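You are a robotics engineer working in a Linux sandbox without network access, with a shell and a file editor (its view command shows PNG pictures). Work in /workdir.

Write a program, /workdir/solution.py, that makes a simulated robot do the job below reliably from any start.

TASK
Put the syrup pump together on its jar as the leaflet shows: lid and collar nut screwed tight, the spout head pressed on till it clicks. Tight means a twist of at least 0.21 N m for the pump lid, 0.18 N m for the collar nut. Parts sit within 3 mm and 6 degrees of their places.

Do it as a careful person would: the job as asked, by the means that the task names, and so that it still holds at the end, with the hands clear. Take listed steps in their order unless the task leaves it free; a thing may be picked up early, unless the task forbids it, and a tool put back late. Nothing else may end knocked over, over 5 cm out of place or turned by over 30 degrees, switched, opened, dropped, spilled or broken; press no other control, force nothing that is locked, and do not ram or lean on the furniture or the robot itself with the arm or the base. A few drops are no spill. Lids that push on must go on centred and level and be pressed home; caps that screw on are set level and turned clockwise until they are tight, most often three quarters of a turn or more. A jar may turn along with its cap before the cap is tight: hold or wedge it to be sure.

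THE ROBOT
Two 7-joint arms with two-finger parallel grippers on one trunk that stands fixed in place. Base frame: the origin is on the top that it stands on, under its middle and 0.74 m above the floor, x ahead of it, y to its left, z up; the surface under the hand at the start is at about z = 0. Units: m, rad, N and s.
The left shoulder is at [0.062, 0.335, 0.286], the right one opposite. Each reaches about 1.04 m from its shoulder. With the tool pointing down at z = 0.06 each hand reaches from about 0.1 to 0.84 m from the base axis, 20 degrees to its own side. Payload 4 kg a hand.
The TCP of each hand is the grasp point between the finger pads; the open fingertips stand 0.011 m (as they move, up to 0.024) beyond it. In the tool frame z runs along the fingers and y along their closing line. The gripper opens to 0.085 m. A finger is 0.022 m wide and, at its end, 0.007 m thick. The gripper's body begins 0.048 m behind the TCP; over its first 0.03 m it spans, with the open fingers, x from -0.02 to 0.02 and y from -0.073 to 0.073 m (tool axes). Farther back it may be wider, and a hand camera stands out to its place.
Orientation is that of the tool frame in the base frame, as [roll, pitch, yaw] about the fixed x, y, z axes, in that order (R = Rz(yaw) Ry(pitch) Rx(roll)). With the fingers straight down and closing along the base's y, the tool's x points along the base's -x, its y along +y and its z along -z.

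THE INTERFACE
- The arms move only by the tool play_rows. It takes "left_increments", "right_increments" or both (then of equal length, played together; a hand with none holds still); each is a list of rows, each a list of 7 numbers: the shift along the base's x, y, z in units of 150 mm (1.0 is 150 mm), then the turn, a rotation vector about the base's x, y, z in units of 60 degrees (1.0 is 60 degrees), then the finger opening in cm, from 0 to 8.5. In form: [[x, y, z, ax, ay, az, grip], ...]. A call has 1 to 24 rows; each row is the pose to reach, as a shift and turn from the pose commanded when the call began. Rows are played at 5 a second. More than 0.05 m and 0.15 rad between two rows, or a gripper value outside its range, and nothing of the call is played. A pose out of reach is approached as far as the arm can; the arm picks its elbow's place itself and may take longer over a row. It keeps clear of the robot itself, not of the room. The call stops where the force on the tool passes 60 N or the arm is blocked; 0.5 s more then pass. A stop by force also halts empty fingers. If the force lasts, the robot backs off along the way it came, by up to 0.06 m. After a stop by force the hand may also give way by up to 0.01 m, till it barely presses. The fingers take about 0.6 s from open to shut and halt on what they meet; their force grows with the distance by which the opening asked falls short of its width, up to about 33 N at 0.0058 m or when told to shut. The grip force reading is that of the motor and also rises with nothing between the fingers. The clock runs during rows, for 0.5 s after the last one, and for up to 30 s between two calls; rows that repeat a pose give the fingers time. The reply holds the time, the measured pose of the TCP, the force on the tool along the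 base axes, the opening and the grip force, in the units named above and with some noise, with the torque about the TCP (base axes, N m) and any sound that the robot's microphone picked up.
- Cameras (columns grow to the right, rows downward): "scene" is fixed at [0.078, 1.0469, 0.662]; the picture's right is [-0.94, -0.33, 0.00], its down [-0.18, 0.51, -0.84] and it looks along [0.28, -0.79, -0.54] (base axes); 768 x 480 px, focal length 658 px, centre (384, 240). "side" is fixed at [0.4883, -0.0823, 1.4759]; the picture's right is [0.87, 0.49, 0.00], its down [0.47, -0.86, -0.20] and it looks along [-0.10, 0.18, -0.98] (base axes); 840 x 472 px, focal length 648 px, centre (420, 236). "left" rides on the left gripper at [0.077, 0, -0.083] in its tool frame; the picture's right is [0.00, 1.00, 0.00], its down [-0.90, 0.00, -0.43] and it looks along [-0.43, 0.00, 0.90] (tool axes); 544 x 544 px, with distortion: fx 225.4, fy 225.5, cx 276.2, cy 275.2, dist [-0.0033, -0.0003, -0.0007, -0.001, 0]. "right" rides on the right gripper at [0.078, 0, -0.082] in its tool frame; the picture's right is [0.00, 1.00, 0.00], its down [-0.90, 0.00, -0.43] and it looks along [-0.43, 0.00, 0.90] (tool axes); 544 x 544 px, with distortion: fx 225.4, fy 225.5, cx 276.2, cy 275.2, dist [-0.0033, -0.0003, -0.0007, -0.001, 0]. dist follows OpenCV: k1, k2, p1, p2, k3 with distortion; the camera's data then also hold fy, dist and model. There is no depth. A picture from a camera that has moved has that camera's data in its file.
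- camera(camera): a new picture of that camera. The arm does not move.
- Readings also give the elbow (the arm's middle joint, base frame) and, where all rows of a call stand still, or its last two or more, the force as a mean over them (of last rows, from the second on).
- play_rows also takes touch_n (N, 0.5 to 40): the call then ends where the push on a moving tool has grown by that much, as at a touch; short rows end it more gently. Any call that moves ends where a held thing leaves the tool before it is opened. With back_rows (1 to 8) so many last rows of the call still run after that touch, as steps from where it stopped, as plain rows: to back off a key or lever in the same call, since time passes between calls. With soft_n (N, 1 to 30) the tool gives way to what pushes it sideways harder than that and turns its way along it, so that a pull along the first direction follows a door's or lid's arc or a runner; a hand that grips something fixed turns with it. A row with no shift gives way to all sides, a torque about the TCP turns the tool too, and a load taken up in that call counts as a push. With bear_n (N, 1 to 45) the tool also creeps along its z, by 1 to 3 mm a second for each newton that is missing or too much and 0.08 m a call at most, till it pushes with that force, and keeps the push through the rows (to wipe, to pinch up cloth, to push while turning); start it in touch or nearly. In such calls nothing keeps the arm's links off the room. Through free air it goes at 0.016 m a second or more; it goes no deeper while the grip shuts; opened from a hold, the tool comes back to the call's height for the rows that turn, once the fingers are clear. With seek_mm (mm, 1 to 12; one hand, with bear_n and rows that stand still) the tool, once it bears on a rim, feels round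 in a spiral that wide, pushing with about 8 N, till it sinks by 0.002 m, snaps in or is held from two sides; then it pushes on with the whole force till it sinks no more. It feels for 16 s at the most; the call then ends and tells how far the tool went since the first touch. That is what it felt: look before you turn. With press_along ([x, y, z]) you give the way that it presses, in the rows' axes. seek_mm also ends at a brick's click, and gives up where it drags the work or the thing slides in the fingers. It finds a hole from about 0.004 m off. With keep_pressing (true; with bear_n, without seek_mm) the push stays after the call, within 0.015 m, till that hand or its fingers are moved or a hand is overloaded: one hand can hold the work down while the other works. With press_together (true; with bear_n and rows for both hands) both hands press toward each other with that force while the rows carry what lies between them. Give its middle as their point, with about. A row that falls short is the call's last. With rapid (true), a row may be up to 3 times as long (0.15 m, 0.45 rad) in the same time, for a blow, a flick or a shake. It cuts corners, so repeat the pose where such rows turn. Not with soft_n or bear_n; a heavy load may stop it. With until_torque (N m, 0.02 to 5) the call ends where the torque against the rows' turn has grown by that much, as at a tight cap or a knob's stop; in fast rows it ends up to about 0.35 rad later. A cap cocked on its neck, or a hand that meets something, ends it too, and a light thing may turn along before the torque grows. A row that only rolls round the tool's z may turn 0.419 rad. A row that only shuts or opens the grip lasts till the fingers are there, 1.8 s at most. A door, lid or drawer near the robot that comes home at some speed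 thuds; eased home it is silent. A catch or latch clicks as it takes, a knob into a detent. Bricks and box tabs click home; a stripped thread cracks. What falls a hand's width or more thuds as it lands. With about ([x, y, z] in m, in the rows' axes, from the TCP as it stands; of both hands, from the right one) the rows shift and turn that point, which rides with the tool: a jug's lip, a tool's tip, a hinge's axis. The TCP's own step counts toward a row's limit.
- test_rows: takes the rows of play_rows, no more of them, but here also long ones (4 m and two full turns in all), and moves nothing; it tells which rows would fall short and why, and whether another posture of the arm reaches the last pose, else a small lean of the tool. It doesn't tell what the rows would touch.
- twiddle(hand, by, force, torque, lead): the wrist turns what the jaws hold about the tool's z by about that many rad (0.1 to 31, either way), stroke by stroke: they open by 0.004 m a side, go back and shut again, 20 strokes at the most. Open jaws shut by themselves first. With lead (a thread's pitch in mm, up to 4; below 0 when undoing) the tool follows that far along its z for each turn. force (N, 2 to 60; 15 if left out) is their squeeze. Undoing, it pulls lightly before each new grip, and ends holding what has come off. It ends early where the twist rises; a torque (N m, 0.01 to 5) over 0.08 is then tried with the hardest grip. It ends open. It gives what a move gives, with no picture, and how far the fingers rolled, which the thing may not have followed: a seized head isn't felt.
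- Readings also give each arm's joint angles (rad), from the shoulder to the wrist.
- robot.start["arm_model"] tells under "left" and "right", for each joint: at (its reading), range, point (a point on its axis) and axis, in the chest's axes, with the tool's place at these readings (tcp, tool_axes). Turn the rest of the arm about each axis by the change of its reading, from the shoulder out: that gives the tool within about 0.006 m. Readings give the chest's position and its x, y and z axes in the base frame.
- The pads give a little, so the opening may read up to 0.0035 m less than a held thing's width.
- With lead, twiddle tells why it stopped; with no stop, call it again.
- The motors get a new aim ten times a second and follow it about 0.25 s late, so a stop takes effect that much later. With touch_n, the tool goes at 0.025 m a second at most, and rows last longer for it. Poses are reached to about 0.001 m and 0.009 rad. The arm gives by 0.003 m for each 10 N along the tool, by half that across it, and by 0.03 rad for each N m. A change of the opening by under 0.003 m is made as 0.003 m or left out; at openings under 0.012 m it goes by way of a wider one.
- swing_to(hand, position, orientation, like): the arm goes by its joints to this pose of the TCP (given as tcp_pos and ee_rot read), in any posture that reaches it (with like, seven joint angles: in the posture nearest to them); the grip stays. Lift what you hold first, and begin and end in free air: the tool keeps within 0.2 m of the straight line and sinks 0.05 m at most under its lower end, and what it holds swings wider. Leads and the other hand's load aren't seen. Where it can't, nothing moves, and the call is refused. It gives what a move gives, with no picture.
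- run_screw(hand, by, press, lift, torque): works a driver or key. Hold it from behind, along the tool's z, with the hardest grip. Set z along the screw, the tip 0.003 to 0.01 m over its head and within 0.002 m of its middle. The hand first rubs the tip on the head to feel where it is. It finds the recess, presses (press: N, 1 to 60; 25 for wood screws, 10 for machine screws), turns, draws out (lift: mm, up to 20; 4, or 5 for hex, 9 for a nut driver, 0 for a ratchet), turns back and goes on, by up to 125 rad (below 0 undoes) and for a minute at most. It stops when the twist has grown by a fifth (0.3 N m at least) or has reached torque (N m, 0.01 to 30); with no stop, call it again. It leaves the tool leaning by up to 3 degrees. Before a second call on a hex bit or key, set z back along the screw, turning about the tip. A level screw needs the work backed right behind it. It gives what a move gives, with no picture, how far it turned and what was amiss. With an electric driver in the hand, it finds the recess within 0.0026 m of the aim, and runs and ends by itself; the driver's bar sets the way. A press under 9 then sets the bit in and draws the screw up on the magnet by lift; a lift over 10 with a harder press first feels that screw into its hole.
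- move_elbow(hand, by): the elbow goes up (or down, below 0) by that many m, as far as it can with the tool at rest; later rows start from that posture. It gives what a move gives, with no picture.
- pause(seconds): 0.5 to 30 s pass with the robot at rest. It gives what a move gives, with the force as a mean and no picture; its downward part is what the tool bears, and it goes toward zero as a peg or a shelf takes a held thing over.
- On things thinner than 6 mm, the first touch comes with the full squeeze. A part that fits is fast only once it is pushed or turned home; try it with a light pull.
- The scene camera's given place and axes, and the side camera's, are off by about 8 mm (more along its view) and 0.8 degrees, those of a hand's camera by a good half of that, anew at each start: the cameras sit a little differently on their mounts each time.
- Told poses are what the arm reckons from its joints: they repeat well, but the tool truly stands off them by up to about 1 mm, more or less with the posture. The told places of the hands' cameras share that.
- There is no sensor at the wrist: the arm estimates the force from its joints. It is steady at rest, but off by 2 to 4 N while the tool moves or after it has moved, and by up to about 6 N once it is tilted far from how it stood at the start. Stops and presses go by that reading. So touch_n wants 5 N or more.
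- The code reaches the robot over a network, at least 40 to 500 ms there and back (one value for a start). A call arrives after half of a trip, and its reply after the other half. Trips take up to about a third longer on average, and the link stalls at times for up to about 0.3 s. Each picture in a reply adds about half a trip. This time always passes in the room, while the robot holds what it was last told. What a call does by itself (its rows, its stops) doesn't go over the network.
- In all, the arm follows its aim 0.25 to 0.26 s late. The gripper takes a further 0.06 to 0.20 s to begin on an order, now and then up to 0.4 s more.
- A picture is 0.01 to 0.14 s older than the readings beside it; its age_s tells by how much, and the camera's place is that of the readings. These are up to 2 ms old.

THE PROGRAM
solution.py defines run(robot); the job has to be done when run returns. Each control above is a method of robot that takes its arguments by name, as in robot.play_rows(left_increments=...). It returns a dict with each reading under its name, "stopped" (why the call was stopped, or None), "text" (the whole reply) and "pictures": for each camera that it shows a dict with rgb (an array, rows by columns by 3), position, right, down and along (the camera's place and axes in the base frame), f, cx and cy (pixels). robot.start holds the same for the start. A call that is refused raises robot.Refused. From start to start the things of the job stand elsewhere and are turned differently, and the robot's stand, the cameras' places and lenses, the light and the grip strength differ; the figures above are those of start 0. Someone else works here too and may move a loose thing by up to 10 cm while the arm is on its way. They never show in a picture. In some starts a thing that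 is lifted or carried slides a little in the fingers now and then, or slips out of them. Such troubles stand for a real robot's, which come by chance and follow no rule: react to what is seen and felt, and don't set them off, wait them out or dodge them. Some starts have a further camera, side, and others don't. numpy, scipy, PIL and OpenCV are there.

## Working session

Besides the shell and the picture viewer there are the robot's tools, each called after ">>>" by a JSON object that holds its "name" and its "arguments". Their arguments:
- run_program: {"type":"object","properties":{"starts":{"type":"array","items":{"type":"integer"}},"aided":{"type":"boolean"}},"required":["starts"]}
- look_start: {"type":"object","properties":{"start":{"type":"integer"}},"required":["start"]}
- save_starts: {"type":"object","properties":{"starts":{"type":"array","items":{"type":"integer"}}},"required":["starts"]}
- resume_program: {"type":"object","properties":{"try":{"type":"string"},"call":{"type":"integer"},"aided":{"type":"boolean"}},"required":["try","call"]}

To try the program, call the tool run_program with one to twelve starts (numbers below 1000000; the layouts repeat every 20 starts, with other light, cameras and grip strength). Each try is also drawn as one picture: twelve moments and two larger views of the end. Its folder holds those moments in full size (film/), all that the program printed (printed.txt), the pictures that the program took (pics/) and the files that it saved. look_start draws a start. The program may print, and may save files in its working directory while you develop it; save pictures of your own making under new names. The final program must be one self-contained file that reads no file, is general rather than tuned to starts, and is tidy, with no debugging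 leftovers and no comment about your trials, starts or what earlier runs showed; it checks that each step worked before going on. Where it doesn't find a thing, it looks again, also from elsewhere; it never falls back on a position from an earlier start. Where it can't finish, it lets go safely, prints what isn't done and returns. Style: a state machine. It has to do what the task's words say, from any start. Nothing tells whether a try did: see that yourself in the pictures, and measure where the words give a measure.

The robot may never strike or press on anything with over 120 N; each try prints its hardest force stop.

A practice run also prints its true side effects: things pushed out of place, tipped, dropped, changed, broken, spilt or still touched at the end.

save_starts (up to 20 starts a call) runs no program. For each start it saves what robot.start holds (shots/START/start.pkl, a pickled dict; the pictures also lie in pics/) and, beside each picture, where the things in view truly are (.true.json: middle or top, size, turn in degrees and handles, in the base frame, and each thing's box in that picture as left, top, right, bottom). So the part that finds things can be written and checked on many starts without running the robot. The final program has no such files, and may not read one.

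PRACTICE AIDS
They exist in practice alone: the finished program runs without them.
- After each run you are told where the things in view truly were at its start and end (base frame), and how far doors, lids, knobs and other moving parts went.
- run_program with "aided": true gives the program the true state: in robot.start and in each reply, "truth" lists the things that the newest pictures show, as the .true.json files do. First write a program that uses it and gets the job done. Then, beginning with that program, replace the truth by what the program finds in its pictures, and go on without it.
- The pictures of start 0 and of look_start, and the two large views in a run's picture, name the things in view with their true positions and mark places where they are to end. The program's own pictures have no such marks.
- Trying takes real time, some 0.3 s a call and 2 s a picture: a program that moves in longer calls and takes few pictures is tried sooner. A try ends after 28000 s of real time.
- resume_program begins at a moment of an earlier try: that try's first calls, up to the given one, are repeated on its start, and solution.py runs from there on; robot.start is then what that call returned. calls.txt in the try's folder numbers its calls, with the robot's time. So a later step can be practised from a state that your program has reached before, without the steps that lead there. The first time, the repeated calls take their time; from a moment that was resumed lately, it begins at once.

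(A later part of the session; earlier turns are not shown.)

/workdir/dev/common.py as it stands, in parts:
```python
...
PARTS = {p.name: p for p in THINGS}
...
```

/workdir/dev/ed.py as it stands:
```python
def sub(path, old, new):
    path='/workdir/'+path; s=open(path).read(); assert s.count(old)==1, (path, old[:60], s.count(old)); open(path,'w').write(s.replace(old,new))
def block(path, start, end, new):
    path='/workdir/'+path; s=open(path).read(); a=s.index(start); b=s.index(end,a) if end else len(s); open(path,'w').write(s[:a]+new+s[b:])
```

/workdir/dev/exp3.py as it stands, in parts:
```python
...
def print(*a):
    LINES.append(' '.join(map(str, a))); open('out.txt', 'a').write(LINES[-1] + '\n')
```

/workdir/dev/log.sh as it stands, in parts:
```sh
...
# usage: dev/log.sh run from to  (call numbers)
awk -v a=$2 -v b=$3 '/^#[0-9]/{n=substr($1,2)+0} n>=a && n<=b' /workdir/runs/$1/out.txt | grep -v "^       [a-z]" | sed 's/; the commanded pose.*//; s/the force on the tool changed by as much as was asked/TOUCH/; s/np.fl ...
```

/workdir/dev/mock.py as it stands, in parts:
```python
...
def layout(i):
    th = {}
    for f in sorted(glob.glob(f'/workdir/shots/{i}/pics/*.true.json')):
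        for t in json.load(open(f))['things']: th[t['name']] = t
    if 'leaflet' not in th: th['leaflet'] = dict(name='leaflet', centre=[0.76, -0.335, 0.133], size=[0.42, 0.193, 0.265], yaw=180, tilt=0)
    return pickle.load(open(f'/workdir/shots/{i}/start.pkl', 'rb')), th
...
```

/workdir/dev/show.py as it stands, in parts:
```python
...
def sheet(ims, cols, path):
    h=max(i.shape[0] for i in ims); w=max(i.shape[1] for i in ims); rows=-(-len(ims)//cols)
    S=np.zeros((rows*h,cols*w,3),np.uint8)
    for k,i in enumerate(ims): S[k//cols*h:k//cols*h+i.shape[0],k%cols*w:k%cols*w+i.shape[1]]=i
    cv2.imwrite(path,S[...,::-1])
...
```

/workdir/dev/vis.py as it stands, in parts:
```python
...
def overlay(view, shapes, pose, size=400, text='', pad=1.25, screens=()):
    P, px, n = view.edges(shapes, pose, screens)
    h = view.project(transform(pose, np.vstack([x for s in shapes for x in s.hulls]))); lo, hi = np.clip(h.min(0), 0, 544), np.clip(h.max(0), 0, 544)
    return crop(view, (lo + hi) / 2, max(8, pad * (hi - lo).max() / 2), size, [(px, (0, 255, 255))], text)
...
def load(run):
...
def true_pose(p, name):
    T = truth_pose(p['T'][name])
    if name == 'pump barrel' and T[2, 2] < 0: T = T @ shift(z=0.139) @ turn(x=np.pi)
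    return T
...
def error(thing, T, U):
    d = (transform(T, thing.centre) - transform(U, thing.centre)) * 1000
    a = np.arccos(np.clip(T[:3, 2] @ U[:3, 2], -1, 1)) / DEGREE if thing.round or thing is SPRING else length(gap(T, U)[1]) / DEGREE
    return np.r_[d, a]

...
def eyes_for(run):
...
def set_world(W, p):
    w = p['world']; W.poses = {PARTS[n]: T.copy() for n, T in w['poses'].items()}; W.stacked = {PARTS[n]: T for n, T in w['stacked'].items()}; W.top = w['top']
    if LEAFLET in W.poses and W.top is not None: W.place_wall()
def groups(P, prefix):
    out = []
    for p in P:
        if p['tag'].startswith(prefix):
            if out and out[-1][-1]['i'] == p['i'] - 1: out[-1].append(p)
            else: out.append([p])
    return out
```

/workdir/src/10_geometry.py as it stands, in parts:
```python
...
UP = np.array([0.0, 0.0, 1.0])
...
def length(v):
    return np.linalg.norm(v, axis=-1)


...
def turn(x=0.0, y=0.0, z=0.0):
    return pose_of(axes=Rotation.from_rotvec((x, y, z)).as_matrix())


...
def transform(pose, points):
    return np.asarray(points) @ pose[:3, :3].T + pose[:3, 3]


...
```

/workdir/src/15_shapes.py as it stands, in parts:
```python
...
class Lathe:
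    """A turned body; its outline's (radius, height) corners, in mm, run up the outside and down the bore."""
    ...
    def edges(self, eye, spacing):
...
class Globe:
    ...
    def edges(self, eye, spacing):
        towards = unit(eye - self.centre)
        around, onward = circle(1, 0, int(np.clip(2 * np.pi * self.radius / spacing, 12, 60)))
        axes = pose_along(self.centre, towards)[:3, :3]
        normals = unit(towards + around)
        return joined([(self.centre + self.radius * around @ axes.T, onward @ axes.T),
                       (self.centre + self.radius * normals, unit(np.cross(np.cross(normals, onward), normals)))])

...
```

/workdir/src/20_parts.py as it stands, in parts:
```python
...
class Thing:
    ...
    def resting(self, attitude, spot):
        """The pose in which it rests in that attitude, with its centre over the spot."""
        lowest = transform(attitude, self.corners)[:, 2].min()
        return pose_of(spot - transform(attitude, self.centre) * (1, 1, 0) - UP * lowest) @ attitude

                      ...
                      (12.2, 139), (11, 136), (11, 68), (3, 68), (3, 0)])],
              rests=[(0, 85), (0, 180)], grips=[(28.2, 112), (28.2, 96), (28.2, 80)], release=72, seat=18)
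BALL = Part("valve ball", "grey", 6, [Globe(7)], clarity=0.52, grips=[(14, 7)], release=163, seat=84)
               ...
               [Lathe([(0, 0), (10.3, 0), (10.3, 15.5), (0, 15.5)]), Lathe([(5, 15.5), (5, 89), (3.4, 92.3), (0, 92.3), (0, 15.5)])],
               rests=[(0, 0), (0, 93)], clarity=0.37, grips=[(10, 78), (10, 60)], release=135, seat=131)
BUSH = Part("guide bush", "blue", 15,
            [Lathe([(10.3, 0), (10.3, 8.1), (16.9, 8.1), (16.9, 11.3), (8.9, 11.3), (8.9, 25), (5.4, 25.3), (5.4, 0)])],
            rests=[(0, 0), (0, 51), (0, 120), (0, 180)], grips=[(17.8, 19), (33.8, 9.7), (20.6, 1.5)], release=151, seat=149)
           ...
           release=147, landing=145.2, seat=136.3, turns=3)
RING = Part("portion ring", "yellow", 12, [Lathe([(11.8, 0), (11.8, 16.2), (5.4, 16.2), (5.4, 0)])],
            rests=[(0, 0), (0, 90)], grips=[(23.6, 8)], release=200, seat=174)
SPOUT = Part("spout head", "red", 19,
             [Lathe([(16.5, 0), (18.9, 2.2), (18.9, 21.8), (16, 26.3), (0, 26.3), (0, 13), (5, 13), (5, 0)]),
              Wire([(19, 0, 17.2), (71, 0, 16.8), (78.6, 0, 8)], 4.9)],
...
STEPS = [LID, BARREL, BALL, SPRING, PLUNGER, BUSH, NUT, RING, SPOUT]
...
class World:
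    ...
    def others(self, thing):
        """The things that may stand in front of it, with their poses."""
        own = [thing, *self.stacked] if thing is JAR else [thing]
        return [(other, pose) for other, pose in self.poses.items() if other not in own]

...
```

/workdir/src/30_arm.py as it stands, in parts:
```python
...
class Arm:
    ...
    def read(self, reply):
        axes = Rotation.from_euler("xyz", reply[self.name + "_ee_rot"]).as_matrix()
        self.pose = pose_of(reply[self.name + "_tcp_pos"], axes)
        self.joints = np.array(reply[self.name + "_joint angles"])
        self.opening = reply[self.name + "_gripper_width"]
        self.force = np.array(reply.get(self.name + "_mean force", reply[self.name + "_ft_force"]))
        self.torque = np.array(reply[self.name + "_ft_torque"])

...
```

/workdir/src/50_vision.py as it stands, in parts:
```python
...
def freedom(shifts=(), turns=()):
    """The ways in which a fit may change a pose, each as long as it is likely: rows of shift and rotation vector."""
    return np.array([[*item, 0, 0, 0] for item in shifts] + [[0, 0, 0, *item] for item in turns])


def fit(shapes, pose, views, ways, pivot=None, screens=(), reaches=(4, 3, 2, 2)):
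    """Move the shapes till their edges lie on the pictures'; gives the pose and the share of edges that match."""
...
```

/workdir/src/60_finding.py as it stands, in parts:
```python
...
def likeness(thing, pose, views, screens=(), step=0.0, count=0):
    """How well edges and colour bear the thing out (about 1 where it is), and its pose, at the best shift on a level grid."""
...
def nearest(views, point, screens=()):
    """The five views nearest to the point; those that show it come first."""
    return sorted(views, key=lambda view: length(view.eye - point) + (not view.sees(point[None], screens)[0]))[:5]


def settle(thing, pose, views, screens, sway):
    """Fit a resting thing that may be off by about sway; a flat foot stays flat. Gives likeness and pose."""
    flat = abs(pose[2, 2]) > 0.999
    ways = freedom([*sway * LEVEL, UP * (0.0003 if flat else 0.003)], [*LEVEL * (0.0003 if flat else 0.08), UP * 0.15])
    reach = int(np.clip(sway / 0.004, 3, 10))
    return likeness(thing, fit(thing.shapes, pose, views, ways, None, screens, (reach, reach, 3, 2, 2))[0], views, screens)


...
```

```bash
cd /workdir && cp -r src src_015 && cat dev/t_survey2.py dev/t_att.py dev/t_held.py dev/t_why.py; ls runs | tr '\n' ' '; du -sh runs; df -h . | tail -1
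```

```text
exec(open('/workdir/dev/vis.py').read())
runs = sorted(os.path.basename(d) for a in sys.argv[2:] for d in glob.glob(f'/workdir/runs/{a}*'))
for run in runs[int(sys.argv[1])::2]:
    P,eyes,look=eyes_for(run)
    for gi,S in enumerate(groups(P,'survey')):
        V=[look(p) for p in S]; TT={}
        for p in S: TT.update(p['T'])
        W=eyes.world
        if gi: set_world(W,S[0])
        t0=time.time(); eyes.update(V); out=[]
        for th in THINGS:
            if th in W.stacked: continue
            if th not in W.poses: out.append(th.name+' MISSING'+'(unseen)'*(th.name not in TT)); continue
            T=W.poses[th]; sc=likeness(th,T,nearest(V,transform(T,th.centre),())[:5],W.others(th))[0]
            e=error(th,T,true_pose(dict(T=TT),th.name)) if th.name in TT else np.zeros(4)
            if th is RACK or th is JAR or th is BALL: e[3]=0
            if th is BARREL: e[3]=min(e[3],abs(180-e[3])); e[:3]*=0.1
            if length(e[:3])>4 or e[3]>7: out.append(f"{th.name.split()[-1][:4]} {sc:.2f} BAD{e.round()}")
        print(run[4:],gi,round(time.time()-t0),' '.join(out),flush=True)
exec(open('/workdir/dev/vis.py').read())
n=0; tm=Counter()
for run in sorted(os.path.basename(d) for a in sys.argv[2:] for d in glob.glob(f'/workdir/runs/{a}*'))[int(sys.argv[1])::2]:
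    P,eyes,look=eyes_for(run); W=eyes.world
    for G in groups(P,'approach'):
        p=G[0]; set_world(W,p); name=p['tag'].partition(' ')[2]; th=PARTS[name]
        if th in W.stacked or name not in p['T'] or th is BALL: continue
        U=true_pose(p,name)
        V=[look(p)]; sc,T=eyes.refind(th,V)
        if not eyes.is_there(th,T,V): continue
        W.put(th,T); n+=1; t0=time.time(); r=eyes.lies_otherwise(th,V); tm[name]=max(tm[name],round(time.time()-t0,1))
        if r or error(th,T,U)[3]>10 and th is not BARREL: print(run,name,r,error(th,T,U),error(th,W.poses[th],U))
print(n,dict(tm))
exec(open('/workdir/dev/vis.py').read())
D=[]
for run in sorted(os.path.basename(d) for a in sys.argv[1:] for d in glob.glob(f'/workdir/runs/{a}*')):
    P, eyes, look = eyes_for(run)
    for g in groups(P, 'align'):
        part = PARTS[g[0]['tag'].partition(' ')[2]]
        if part in IN_BORE or len(g) < 2 or part.name not in g[1]['T']: continue
        ins = g[0]['world']['inside']; p = g[1]; view = look(p); U = true_pose(p, part.name)
        if U[2,2] < 0: U = U @ shift(z=part.height) @ turn(x=np.pi)
        x, y, z = view.tool[:3, :3].T
        expected, pivot = view.tool @ ins, transform(view.tool, (0, 0, 0.012))
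        def attempt(drop, tip, looseness):
            ways = freedom([0.0007 * x, 0.0003 * y, 0.0007 * z, 0.003 * looseness * UP], [0.003 * x, 0.04 * looseness * y, 0.003 * z, 0.03 * expected[:3, 2]])
            guess = pose_of(pivot - UP * drop) @ turn(*tip * y) @ pose_of(-pivot) @ expected
            pose, match = fit(part.shapes, guess, [view], ways, pivot, (), (5, 4, 3, 2, 2))
            return (drop, tip, looseness), match, pose
        A = [attempt(0,0,0.15)] + [attempt(drop, tip, 1) for drop in (0, 0.003, 0.006, 0.009, 0.013, -0.003) for tip in (0, 0.12, -0.12)]
        D.append(dict(run=run, n=p['n'], part=part.name, expected=expected, U=U, A=A, pivot=pivot, tool=view.tool, npts=len(view.edges(part.shapes, expected)[0])))
pickle.dump(D, open('/workdir/dev/held.pkl','wb'))
exec(open('/workdir/dev/vis.py').read())
ims=[]
for spec in sys.argv[1:]:
    run,name,gi=spec.split(':'); th=[t for t in THINGS if name in t.name][0]
    P,eyes,look=eyes_for(run); W=eyes.world; S=groups(P,'survey')[int(gi)]; V=[look(p) for p in S]; TT={}
    for p in P[S[0]['i']:][::-1]: TT.update(p['T'])
    set_world(W,S[0]); W.take(th); U=true_pose(dict(T=TT),th.name); C=transform(U,th.centre); scr=W.others(th)
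    sh=lambda T: fit(th.shapes,T,nearest(V,transform(T,th.centre)),freedom(0.0003*np.eye(3)),None,scr,(2,))[1]
    s,T=refind(th,U,V,scr); print(spec,'true',C,TT[th.name]['tilt'],f'{s:.2f} m{sh(T):.2f}')
    for spot in islice(likely_spots(th,V,W),6):
        s,T=examine(th,spot,V,scr); print('   ',spot,f'{s:.2f}',*(() if not s else (f'm{sh(T):.2f} n{sum(len(v.edges(th.shapes,T,scr)[0]) for v in nearest(V,spot))}',error(th,T,U).round(),W.has_room_for(th,T))))
    ims+=[overlay(v,th.shapes,U,300,pad=2.5,screens=scr) for v in nearest(V,C)]
sheet(ims,5,'/workdir/view/s.png')
002_start0 003_start9 004_start9 005_start9 006_start1 006_start12 006_start16 006_start5 007_start12 007_start16 007_start8 007_start9 008_start8 009_start20 009_start34 009_start39 010_start41 010_start42 010_start43 010_start44 010_start45 010_start47 010_start49 010_start50 010_start51 010_start56 011_start60 011_start63 012_start60 012_start63 012_start64 013_start61 013_start62 013_start63 013_start64 013_start65 013_start66 013_start67 013_start68 013_start69 013_start70 013_start71 013_start72 014_start73 014_start74 014_start75 014_start76 014_start77 014_start78 014_start79 014_start80 014_start81 014_start82 014_start83 014_start91 015_start84 015_start85 015_start86 015_start87 015_start88 015_start89 015_start90 015_start92 015_start93 015_start94 015_start95 015_start98 6.5G	runs
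/dev/vda        252G  8.1G   74G  10% /
```

```bash
cd /workdir && cat dev/mock.py dev/t_mock.py
```

```text
"""Kinematic stand-in for the robot and its eyes (no physics) to test planning and the state machine offline."""
import pickle, json, glob
def layout(i):
    th = {}
    for f in sorted(glob.glob(f'/workdir/shots/{i}/pics/*.true.json')):
        for t in json.load(open(f))['things']: th[t['name']] = t
    if 'leaflet' not in th: th['leaflet'] = dict(name='leaflet', centre=[0.76, -0.335, 0.133], size=[0.42, 0.193, 0.265], yaw=180, tilt=0)
    return pickle.load(open(f'/workdir/shots/{i}/start.pkl', 'rb')), th
def layout_of_run(run):
    L = pickle.load(open(f'/workdir/runs/{run}/log.pkl', 'rb')); th = {}
    for e in L:
        if e['tag'] == '' or e['tag'].startswith('survey'): th.update({t['name']: t for t in e['reply'].get('truth', [])})
        else: break
    return L[0]['reply'], th
class Mock:
    class Refused(Exception): pass
    def __init__(s, start, th):
        s.start = start; s.arms = {n: Arm(n, s.start) for n in ('left', 'right')}
        s.world = World(list(s.arms.values()))
        for n, t in th.items():
            if n not in PARTS: continue
            T = truth_pose(t)
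            if n == 'pump barrel' and T[2, 2] < 0: T = T @ shift(z=0.139) @ turn(x=np.pi)
            if abs(T[2, 2]) > 0.999 and T[2, 3] < 0.003: T[2, 3] = 0
            s.world.poses[PARTS[n]] = T
        s.world.top = np.array([(-0.15, -0.55), (0.8, 0.6)])
        L = s.world.poses[LEAFLET]; back = L[:3, 1]
        if abs(back[0]) > abs(back[1]): s.world.top[1, 0] = max(0.72, transform(L, LEAFLET.corners)[:, 0].max() + 0.03)
        else: s.world.top = np.array([(-0.15, min(-0.45, transform(L, LEAFLET.corners)[:, 1].min() - 0.03)), (1.05, 0.45)])
        s.world.place_wall()
        s.q = {n: a.joints for n, a in s.arms.items()}; s.T = {n: a.pose for n, a in s.arms.items()}; s.w = {n: 0.085 for n in s.arms}
        s.clock = 0; s.swings = 0; s.elbows = 0; s.held = None; s.turned = Counter(); s.worst = (1, ''); s.worst_arm = (1, ''); s.tag = ''; s.calls = 0; s.carry = []; s.loaded_swings = 0
    def reply(s, text='', stopped=None):
        s.calls += 1
        r = dict(stopped=stopped, text=text or 'clock: 0', clock=round(s.clock, 1), pictures={})
        for n in s.arms:
            r.update({n + '_tcp_pos': s.T[n][:3, 3].round(4).tolist(), n + '_ee_rot': Rotation.from_matrix(s.T[n][:3, :3]).as_euler('xyz').round(4).tolist(), n + '_joint angles': s.q[n].round(3).tolist(),
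                      n + '_gripper_width': s.w[n], n + '_ft_force': [0, 0, 0], n + '_ft_torque': [0, 0, 0], n + '_grip_force': 0})
        return r
    def watch(s, n):
        a = s.arms[n]; o = [m for m in s.arms if m != n][0]; sp = hand_spheres(s.w[n]); skip = [s.held[1]] if s.held else []
        d = (s.world.distance(transform(s.T[n], sp[:, :3]), skip) - sp[:, 3]).min()
        s.worst = min(s.worst, (round(float(d), 4), s.tag))
        c, r = a.outline(s.q[n][None]); d = min((s.world.distance(c[0, 2:-7]) - r[2:-7]).min(), spaces_between(c[:, 2:], r[2:], *s.arms[o].outline(s.q[o][None])).min())
        s.worst_arm = min(s.worst_arm, (round(float(d), 4), s.tag))
    def fingers(s, n, w):
        W = s.world
        if w == 0 and not s.held:
            part = s.job.plan.part; s.held = (n, part, inverse(s.T[n]) @ W.poses[part]); s.w[n] = s.job.plan.hold.width - 0.002
            if not (part in W.stacked and s.job.plan.target is None): W.stacked.pop(part, None)
        elif w > 0:
            if s.held and s.held[0] == n:
                part = s.held[1]; T = W.poses[part]; J = W.poses[JAR]
                if length(T[:2, 3] - J[:2, 3]) < 0.004:
                    z = part.seat if part is SPOUT else part.landing - (part.landing - part.seat) * min(1, s.turned[part] / (part.thread + 1e-9))
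                    W.stack(part, shift(z=z) @ turn(z=yaw_of(T) - yaw_of(J)))
                else:
                    rests = part.rests
                    rest = rests[0] if part is LID and T[2, 2] > 0.3 else max(rests, key=lambda r: r[2, 2] * T[2, 2] + np.sqrt(abs((1 - r[2, 2] ** 2) * (1 - T[2, 2] ** 2))) if part is not SPOUT else r[2, :3] @ T[2, :3])
                    if abs(rest[2, 2] - T[2, 2]) > 0.02: W.poses[part] = part.resting(turn(z=yaw_of(T @ inverse(rest))) @ rest, transform(T, part.centre) * (1, 1, 0))
                s.held = None
            s.w[n] = w
    def play_rows(s, **kw):
        text = ''; stopped = None
        for n, a in s.arms.items():
            rows = kw.get(n + '_increments')
            if rows is None: continue
            T0 = s.T[n]; m = len(rows); assert 1 <= m <= 24
            for r in np.array(rows):
                T = moved(T0, r[:3] * 0.15, r[3:6] * np.pi / 3); d, w = gap(s.T[n], T)
                roll = length(d) < 0.002 and length(np.cross(w, T[:3, 2])) < 0.01
                if length(d) > 0.05 or length(w) > (0.419 if roll else 0.15): raise s.Refused(f'row too long {length(d)} {length(w)}')
                q, ok = a.solve(s.q[n][None], T[None], 6)
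                if a.slack(q)[0] < -0.2 or length(gap(a.forward(q)[0][0], T)[0]) > 0.002 or (q[0] < a.low).any() or (q[0] > a.high).any(): text = 'out of reach'; break
                if s.held and s.held[0] == n:
                    part = s.held[1]; P = T @ s.held[2]
                    if 'until_torque' in kw:
                        s.turned[part] += -w[2]
                        if s.turned[part] > part.thread: s.turned[part] += w[2]; stopped = 'the torque grew by the amount asked'; break
                    elif 'touch_n' in kw:
                        on = length(P[:2, 3] - s.world.poses[JAR][:2, 3]) < 0.004
                        low = P[2, 3] - part.landing if on else transform(P, part.corners)[:, 2].min()
                        if low < -0.0005:
                            T = shift(z=-low) @ T; stopped = 'touch'; P = T @ s.held[2]
                    if part not in s.world.stacked: s.world.poses[part] = P
                if s.held and s.held[0] == n and s.tag.startswith(('align', 'set_down')): s.carry.append(transform(T @ s.held[2], s.held[1].corners)[:, 2].min())
                s.q[n], s.T[n] = q[0], T; s.fingers(n, r[6] / 100); s.watch(n)
                if stopped: break
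            if kw.get('bear_n', 0) > 30: text = 'heard: snap'
        s.clock += 0.2 * m + 0.8
        return s.reply(text, stopped)
    def swing_to(s, hand, position, orientation, like):
        s.clock += 3 + 3 * np.abs(s.q[hand] - like).max(); s.q[hand] = np.array(like); s.swings += 1; s.loaded_swings += bool(s.held)
        s.T[hand] = pose_of(position, Rotation.from_euler('xyz', orientation).as_matrix()); return s.reply()
    def move_elbow(s, hand, by):
        q, g = s.arms[hand].postures(s.T[hand][None]); s.q[hand] = min(q[g], key=lambda v: np.abs(v - s.q[hand])[4:].max()); s.clock += 3; s.elbows += 1; return s.reply()
    def camera(s, camera): r = s.reply(); r['pictures'] = {camera: s.start['pictures'][camera]}; return r
    def pause(s, **kw): return s.reply()
class Dummy: pass
def mock_job(start, th, verbose=False):
    m = Mock(start, th); job = Job(m); m.job = job; E = job.eyes; W = job.world
    E.mounts = dict(E.told)
    def look(arm):
        job.rig.picture(arm); v = Dummy(); v.free = None; v.block = lambda *a: None; v.tool = arm.pose; v.eye = transform(arm.pose, E.told[arm][:3, 3]); return v
    E.look = look; E.shoot = look; E.develop = lambda arm, shots: shots
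    E.refind = lambda thing, views, *a, **k: (1.0, m.world.poses[thing].copy())
    def update(views, keep=False):
        W.top = m.world.top
        for t, T in m.world.poses.items():
            if t not in W.stacked and not (m.held and m.held[1] is t): W.put(t, T.copy())
        W.place_wall()
    E.update = update; E.is_there = lambda *a: True; E.lies_otherwise = lambda *a: False
    E.find_on_pump = lambda part, height, views: (1.0, inverse(W.poses[JAR]) @ m.world.poses[part]) if part in m.world.stacked else (0, np.eye(4))
    G = globals(); G['fit_held'] = lambda part, view, inside: m.held[2]
    G['label_bearing'] = lambda views, jar: yaw_of(m.world.poses[JAR]) - np.pi / 2 if len(views) > 1 else None
    G['bore_contrast'] = lambda view, jar: 0 if SPRING in m.world.stacked else 1.5 * (BALL in m.world.stacked)
    m.trace = []
    def wrapped(name, f):
        def g():
            m.tag = f'{name} {job.part.name}'; t0 = time.process_time()
            try: return f()
            finally:
                p = job.plan; m.trace.append((name, time.process_time() - t0))
                if verbose: print(f'{m.clock:6.0f} cpu {time.process_time() - t0:4.1f} {m.tag:28}', f'{p.arm.name} {p.part.name} cost {p.cost:.2f} tilt {180 - lean_of(p.hold.pose) / DEGREE:.0f} to lean {-1 if p.target is None else lean_of(p.target) / DEGREE:.0f} w {p.hold.width:.4f} final {p.final}' if p and name == 'choose' else '')
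        g.__name__ = name; return g
    for name in Job.STATES: setattr(job, name, wrapped(name, getattr(job, name)))
    return m, job
Job.STATES = 'survey search read_label choose approach grip lift set_down align insert press release screw check check_bore recover finish'.split()
exec(open('/workdir/dev/vis.py').read()); exec(open('/workdir/dev/mock.py').read())
v='-v' in sys.argv
for a in [a for a in sys.argv[1:] if a!='-v']:
    m,job=mock_job(*(layout(int(a)) if a.isdigit() else layout_of_run(a)),verbose=v); t0=time.time()
    job.run(); c=Counter(n for n,_ in m.trace)
    print(a,f'clock {m.clock:.0f} calls {m.calls} cpu {time.time()-t0:.0f} slowest {max(m.trace,key=lambda x:x[1])} swings {m.swings} elbows {m.elbows} set_down {c["set_down"]} recover {c["recover"]}',m.worst,m.worst_arm,f'carry rows {len(m.carry)} mean {np.mean(m.carry):.3f} max {max(m.carry):.2f} lsw {m.loaded_swings}',flush=True)
```

```bash
cd /workdir && cat > dev/t_lay.py <<'E'
exec(open('/workdir/dev/vis.py').read()); exec(open('/workdir/dev/mock.py').read())
for i in range(20):
    st,th=layout(i)
    print(i,' '.join(f"{n.split()[-1][:4]}:{th[n]['tilt']:.0f}@{1000*th[n]['centre'][2]:.0f}" if n in th else n.split()[-1][:4]+':?' for n in [p.name for p in STEPS]))
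E
python3 dev/t_lay.py
```

```text
0 lid:0@22 barr:93@22 ball:0@7 spri:0@23 plun:0@54 bush:0@13 nut:0@14 ring:0@8 head:0@13
1 lid:0@22 barr:81@16 ball:0@7 spri:0@23 plun:0@54 bush:0@13 nut:0@14 ring:0@8 head:0@13
2 lid:0@22 barr:87@14 ball:0@7 spri:0@23 plun:0@54 bush:0@13 nut:0@14 ring:0@8 head:0@13
3 lid:0@22 barr:87@14 ball:0@7 spri:0@23 plun:0@54 bush:0@13 nut:0@14 ring:0@8 head:0@13
4 lid:0@22 barr:87@14 ball:72@7 spri:0@23 plun:0@54 bush:0@13 nut:0@14 ring:0@8 head:0@13
5 lid:0@22 barr:87@14 ball:0@7 spri:0@23 plun:0@54 bush:0@13 nut:0@14 ring:0@8 head:0@13
6 lid:0@22 barr:81@16 ball:0@7 spri:0@23 plun:0@54 bush:0@13 nut:0@14 ring:0@8 head:0@13
7 lid:0@22 barr:87@14 ball:0@7 spri:0@23 plun:0@54 bush:0@13 nut:0@14 ring:0@8 head:0@13
8 lid:0@22 barr:87@14 ball:0@7 spri:0@23 plun:0@54 bush:0@13 nut:0@14 ring:0@8 head:0@13
9 lid:0@22 barr:87@14 ball:0@7 spri:0@23 plun:0@54 bush:0@13 nut:0@14 ring:0@8 head:0@13
10 lid:0@22 barr:87@14 ball:0@7 spri:0@23 plun:0@54 bush:0@13 nut:0@14 ring:0@8 head:0@13
11 lid:0@22 barr:81@16 ball:0@7 spri:0@23 plun:0@54 bush:0@13 nut:0@14 ring:0@8 head:0@13
12 lid:0@22 barr:88@16 ball:0@15 spri:0@23 plun:0@54 bush:0@13 nut:0@14 ring:0@8 head:0@13
13 lid:0@22 barr:87@14 ball:0@7 spri:0@23 plun:0@54 bush:0@13 nut:0@14 ring:0@8 head:0@13
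14 lid:0@22 barr:87@14 ball:0@7 spri:0@23 plun:0@54 bush:0@13 nut:0@14 ring:0@8 head:0@13
15 lid:0@22 barr:87@14 ball:0@7 spri:0@23 plun:0@54 bush:0@13 nut:0@14 ring:0@8 head:0@13
16 lid:0@22 barr:87@14 ball:0@7 spri:0@23 plun:0@54 bush:0@13 nut:0@14 ring:0@8 head:0@13
17 lid:0@22 barr:87@14 ball:0@7 spri:0@23 plun:0@54 bush:0@13 nut:0@14 ring:0@8 head:0@13
18 lid:0@22 barr:87@14 ball:0@7 spri:0@23 plun:0@54 bush:0@13 nut:0@14 ring:0@8 head:0@13
19 lid:0@22 barr:88@16 ball:0@7 spri:0@23 plun:0@54 bush:0@13 nut:0@14 ring:0@8 head:0@13
```

```bash
cd /workdir && cat > /tmp/e.py <<'E'
exec(open('/workdir/dev/ed.py').read())
P='src/20_parts.py'
sub(P,"""            [Lathe([(10.3, 0), (10.3, 8.1), (16.9, 8.1), (16.9, 11.3), (8.9, 11.3), (8.9, 25), (5.4, 25.3), (5.4, 0)])],""",
"""            [Lathe([(9.4, 0), (10.3, 1.5), (10.3, 8.1), (16.9, 8.1), (16.9, 11.3), (8.9, 11.3), (8.9, 25), (5.4, 25.3),
                    (5.4, 1.5), (6.6, 0)])],""")
sub(P,"""[Lathe([(11.8, 0), (11.8, 16.2), (5.4, 16.2), (5.4, 0)])],
            rests=[(0, 0), (0, 90)],""","""[Lathe([(11.8, 0), (11.8, 16.2), (5.4, 16.2), (5.4, 1.5), (6.6, 0)])],
            rests=[(0, 0), (0, 90), (0, 180)],""")
sub(P,"(0, 13), (5, 13), (5, 0)])","(0, 13), (5, 13), (5, 2), (7, 0)])")
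sub(P,"rests=[(0, 0), (0, 93)]","rests=[(0, 0), (0, 94)]")
sub(P,"rests=[(0, 85), (0, 180)]","rests=[(0, 86.6), (0, 180)]")
E
python3 /tmp/e.py; cat > dev/t_rank.py <<'E'
"""For every first close look and every later survey: likeness and match of each attitude at the true spot."""
exec(open('/workdir/dev/vis.py').read())
def sharp(th,T,V,scr): return fit(th.shapes,T,V,freedom(0.0003*np.eye(3)),None,scr,(2,))[1]
def all_rests(thing, spot, views, screens):
    views = nearest(views, spot + UP * min(thing.height / 2, 0.1), screens)
    step, out = max(0.0015, thing.size / 5), []
    for rest in thing.rests + thing.leans:
        spread = np.sqrt(np.mean(length(transform(rest, thing.cloud - thing.centre)[:, :2]) ** 2))
        count = 1 if thing.round and abs(rest[2, 2]) > 0.999 else int(np.clip(np.pi * spread / step, 8, 40))
        sweep = [likeness(thing, thing.resting(turn(z=2 * np.pi * i / count) @ rest, spot), views[:3], (), step, 6) for i in range(count)]
        for s0,T in sorted(sweep, key=score_of, reverse=True)[:3]:
            s,T=settle(thing,T,views,screens,3*step)
            out.append(dict(s0=s0,s=s,m=sharp(thing,T,views,screens),T=T,n=sum(len(v.edges(thing.shapes,T,screens)[0]) for v in views)))
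    return out
D=[]
for run in sorted(os.path.basename(d) for a in sys.argv[2:] for d in glob.glob(f'/workdir/runs/{a}*'))[int(sys.argv[1])::2]:
    P,eyes,look=eyes_for(run); W=eyes.world
    for G in groups(P,'approach'):
        p=G[0]; set_world(W,p); name=p['tag'].partition(' ')[2]; th=PARTS[name]
        if th in W.stacked or name not in p['T'] or th is BALL: continue
        U=true_pose(p,name); V=[look(p)]
        if len(V[0].edges(th.shapes,U,W.others(th))[0])<30 or U[2,3]>0.1: continue
        spot=np.r_[transform(U,th.centre)[:2],max(0,transform(U,th.corners)[:,2].min())]
        R=all_rests(th,spot,V,W.others(th))
        for r in R: r['e']=error(th,r['T'],U)
        D.append(dict(run=run,n=p['n'],name=name,tilt=p['T'][name]['tilt'],R=R,kind='close'))
    print(run,len(D),flush=True)
pickle.dump(D,open(f'/workdir/dev/rank{sys.argv[1]}.pkl','wb'))
E
export OMP_NUM_THREADS=1; (python3 dev/t_rank.py 0 013 014 015 > /tmp/r0.txt 2>&1 &) ; time python3 dev/t_rank.py 1 013 014 015 | tail -1; sleep 20; tail -1 /tmp/r0.txt
```

```text
015_start98 157
015_start95 161
real	1m2.265s
user	0m59.477s
sys	0m2.037s
```

```bash
cd /workdir && cat > dev/t_rank2.py <<'E'
import pickle, numpy as np
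D=pickle.load(open('dev/rank0.pkl','rb'))+pickle.load(open('dev/rank1.pkl','rb'))
from collections import defaultdict
by=defaultdict(list)
for d in D:
    def right(r):
        a=r['e'][3]
        if 'spring' in d['name']: a=min(a,180-a)
        if 'barrel' in d['name']: return min(a,180-a)<12
        return a<12 and np.linalg.norm(r['e'][:3])<5
    R=[r for r in d['R'] if right(r)]; Wr=[r for r in d['R'] if not right(r) and (r['e'][3]>25) and not ('spring' in d['name'] and r['e'][3]>155)]
    if not R: print('NO RIGHT',d['run'],d['n'],d['name'],d['tilt']); continue
    if not Wr: continue
    f=lambda L,w:max(r['s']+w*r['m'] for r in L)
    by[d['name']].append((d['run'],d['tilt'],[round(f(R,w)-f(Wr,w),2) for w in (0,0.5,1,100)],max(R,key=lambda r:r['s']+r['m']),max(Wr,key=lambda r:r['s']+r['m'])))
for n,L in by.items():
    A=np.array([l[2] for l in L]); A[:,3]/=100
    print(n,len(L),'min margin',A.min(0).round(2),'median',np.median(A,0).round(2),'right s',np.percentile([l[3]['s'] for l in L],[0,10,50]).round(2),'m',np.percentile([l[3]['m'] for l in L],[0,10,50]).round(2))
    for l in sorted(L,key=lambda l:l[2][2])[:4]: print('    ',l[0],l[1],l[2][:3],f"right {l[3]['s']:.2f} {l[3]['m']:.2f} wrong {l[4]['s']:.2f} {l[4]['m']:.2f}",l[4]['e'].round())
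E
python3 dev/t_rank2.py | sed 's/np.float64//g'
```

```text
NO RIGHT 015_start93 269 guide bush 46
NO RIGHT 015_start95 436 spout head 90
NO RIGHT 015_start87 285 collar nut 26
NO RIGHT 015_start89 180 pump lid 6
NO RIGHT 015_start92 273 pump plunger 94
NO RIGHT 015_start94 314 collar nut 90
pump lid 42 min margin [0.34 0.58 0.82 0.45] median [0.44 0.74 1.05 0.6 ] right s [0.98 1.07 1.09] m [0.65 0.73 0.76]
     014_start81 0 [(0.34), (0.58), (0.82)] right 0.99 0.65 wrong 0.65 0.17 [-6. -0. 17. 29.]
     014_start74 0 [(0.36), (0.6), (0.85)] right 0.98 0.70 wrong 0.62 0.20 [-8. -1. 18. 27.]
     013_start72 0 [(0.42), (0.67), (0.9)] right 1.08 0.69 wrong 0.64 0.23 [ 2.  1. 28. 29.]
     015_start87 0 [(0.41), (0.68), (0.94)] right 1.10 0.73 wrong 0.69 0.20 [ -3.   0.  15. 155.]
pump barrel 45 min margin [0.19 0.31 0.42 0.15] median [0.66 0.91 1.16 0.54] right s [0.47 0.7  1.05] m [0.25 0.3  0.63]
     013_start67 87 [(0.31), (0.35), (0.42)] right 0.48 0.25 wrong 0.21 0.10 [ -6. -17.  35.  93.]
     015_start87 87 [(0.3), (0.35), (0.42)] right 0.47 0.25 wrong 0.20 0.10 [ -5. -18.  35.  93.]
     015_start95 87 [(0.19), (0.31), (0.44)] right 0.51 0.35 wrong 0.32 0.09 [ 14. -18.  35.  93.]
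     015_start85 87 [(0.49), (0.59), (0.69)] right 0.59 0.25 wrong 0.09 0.05 [-18.  -5.  35.  93.]
pump spring 38 min margin [0.27 0.34 0.4  0.1 ] median [0.42 0.48 0.56 0.16] right s [0.87 0.98 1.17] m [0.26 0.28 0.38]
     015_start98 0 [(0.29), (0.34), (0.4)] right 1.02 0.28 wrong 0.73 0.16 [  1. -11. -12.  91.]
     015_start88 0 [(0.28), (0.35), (0.41)] right 0.91 0.29 wrong 0.64 0.16 [ -3.   7. -13.  88.]
     015_start90 90 [(0.27), (0.35), (0.42)] right 0.98 0.42 wrong 0.71 0.27 [-10.  -6.  12.  90.]
     014_start79 0 [(0.34), (0.39), (0.43)] right 1.06 0.28 wrong 0.72 0.19 [  1.   5. -12.  92.]
pump plunger 43 min margin [0.04 0.12 0.2  0.14] median [0.32 0.48 0.63 0.28] right s [0.63 0.75 1.04] m [0.28 0.33 0.41]
     015_start85 94 [(0.04), (0.12), (0.2)] right 0.63 0.36 wrong 0.59 0.20 [ 3.  3. -3. 94.]
     015_start92 0 [(0.06), (0.15), (0.25)] right 0.82 0.30 wrong 0.76 0.11 [-1. -1.  3. 94.]
     013_start67 0 [(0.09), (0.2), (0.3)] right 0.83 0.34 wrong 0.74 0.13 [-2. -0.  3. 95.]
     015_start98 0 [(0.13), (0.23), (0.33)] right 0.78 0.28 wrong 0.65 0.09 [-0.  1.  3. 96.]
guide bush 37 min margin [-0.14 -0.19 -0.25 -0.11] median [0.11 0.27 0.42 0.31] right s [0.75 0.95 1.01] m [0.2  0.53 0.61]
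     015_start88 0 [(-0.14), (-0.19), (-0.25)] right 0.75 0.20 wrong 0.88 0.32 [  1.   1.   2. 180.]
     013_start68 0 [(0.08), (0.21), (0.31)] right 1.01 0.61 wrong 0.91 0.40 [ 1.  2.  2. 48.]
     013_start71 0 [(0.08), (0.22), (0.32)] right 1.01 0.55 wrong 0.89 0.35 [ 3.  2.  2. 49.]
     013_start61 0 [(0.1), (0.22), (0.35)] right 0.91 0.52 wrong 0.81 0.26 [  1.   0.   2. 180.]
collar nut 39 min margin [0.03 0.03 0.04 0.01] median [0.22 0.35 0.48 0.26] right s [0.79 0.88 0.99] m [0.44 0.5  0.56]
     015_start94 180 [(0.03), (0.03), (0.04)] right 0.79 0.44 wrong 0.76 0.44 [  0.  -0.   4. 180.]
     013_start61 0 [(0.18), (0.27), (0.36)] right 1.06 0.51 wrong 0.88 0.32 [ -1.  -1.  -4. 180.]
     015_start92 90 [(0.18), (0.27), (0.36)] right 1.00 0.55 wrong 0.82 0.37 [  1.  -4.   1. 179.]
     014_start81 0 [(0.18), (0.27), (0.37)] right 0.97 0.50 wrong 0.79 0.31 [  0.   0.  -4. 180.]
portion ring 36 min margin [-0.05 -0.03 -0.06 -0.06] median [-0.03  0.04  0.11  0.13] right s [0.95 1.07 1.11] m [0.45 0.61 0.65]
     013_start70 90 [(-0.01), (-0.03), (-0.06)] right 0.95 0.45 wrong 0.95 0.50 [  2.  -1.  -0. 180.]
     014_start73 0 [(-0.05), (0.01), (0.07)] right 1.11 0.57 wrong 1.16 0.45 [ -1.  -1.  -0. 180.]
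     014_start73 0 [(-0.04), (0.02), (0.07)] right 1.07 0.66 wrong 1.11 0.55 [ -1.   1.  -0. 180.]
     013_start63 0 [(-0.03), (0.02), (0.08)] right 1.13 0.59 wrong 1.16 0.48 [  0.   0.  -0. 180.]
spout head 32 min margin [-0.15 -0.24 -0.32 -0.28] median [0.11 0.19 0.28 0.15] right s [0.77 0.91 0.99] m [0.14 0.34 0.53]
     015_start98 0 [(-0.15), (-0.24), (-0.32)] right 0.78 0.14 wrong 0.93 0.32 [  0.  -0.   1. 180.]
     013_start70 0 [(0.1), (-0.05), (-0.09)] right 0.77 0.53 wrong 0.81 0.58 [  0.   2.  -0. 158.]
     015_start90 0 [(-0.01), (-0.02), (-0.02)] right 0.97 0.32 wrong 0.98 0.33 [  0.   0.   1. 180.]
     014_start77 0 [(0.13), (0.06), (-0.01)] right 0.98 0.33 wrong 0.85 0.47 [  0.   0.  -0. 118.]
```

```bash
cd /workdir && cat > dev/t_rank3.py <<'E'
exec(open('/workdir/dev/vis.py').read())
D=pickle.load(open('dev/rank0.pkl','rb'))+pickle.load(open('dev/rank1.pkl','rb'))
ims=[]
for spec in sys.argv[1:]:
    run,name=spec.split(':')
    P,eyes,look=eyes_for(run)
    for d in D:
        if d['run']==run and name in d['name']:
            p=[p for p in P if p['n']==d['n']][0]; v=look(p); th=PARTS[d['name']]
            R=sorted(d['R'],key=lambda r:-r['s']-r['m'])
            ims.append(overlay(v,th.shapes,true_pose(p,th.name),300,f"{run[4:]} {d['n']} truth {d['tilt']}",pad=1.5))
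            ims.append(overlay(v,th.shapes,R[0]['T'],300,f"best {R[0]['s']:.2f} {R[0]['m']:.2f}",pad=1.5))
sheet(ims,6,'/workdir/view/s.png')
E
python3 dev/t_rank3.py 015_start98:spout 015_start90:spout 013_start70:spout 014_start77:spout 015_start95:spout 015_start93:bush 015_start87:nut 015_start94:nut 015_start92:plunger
```

```text
(no output)
```

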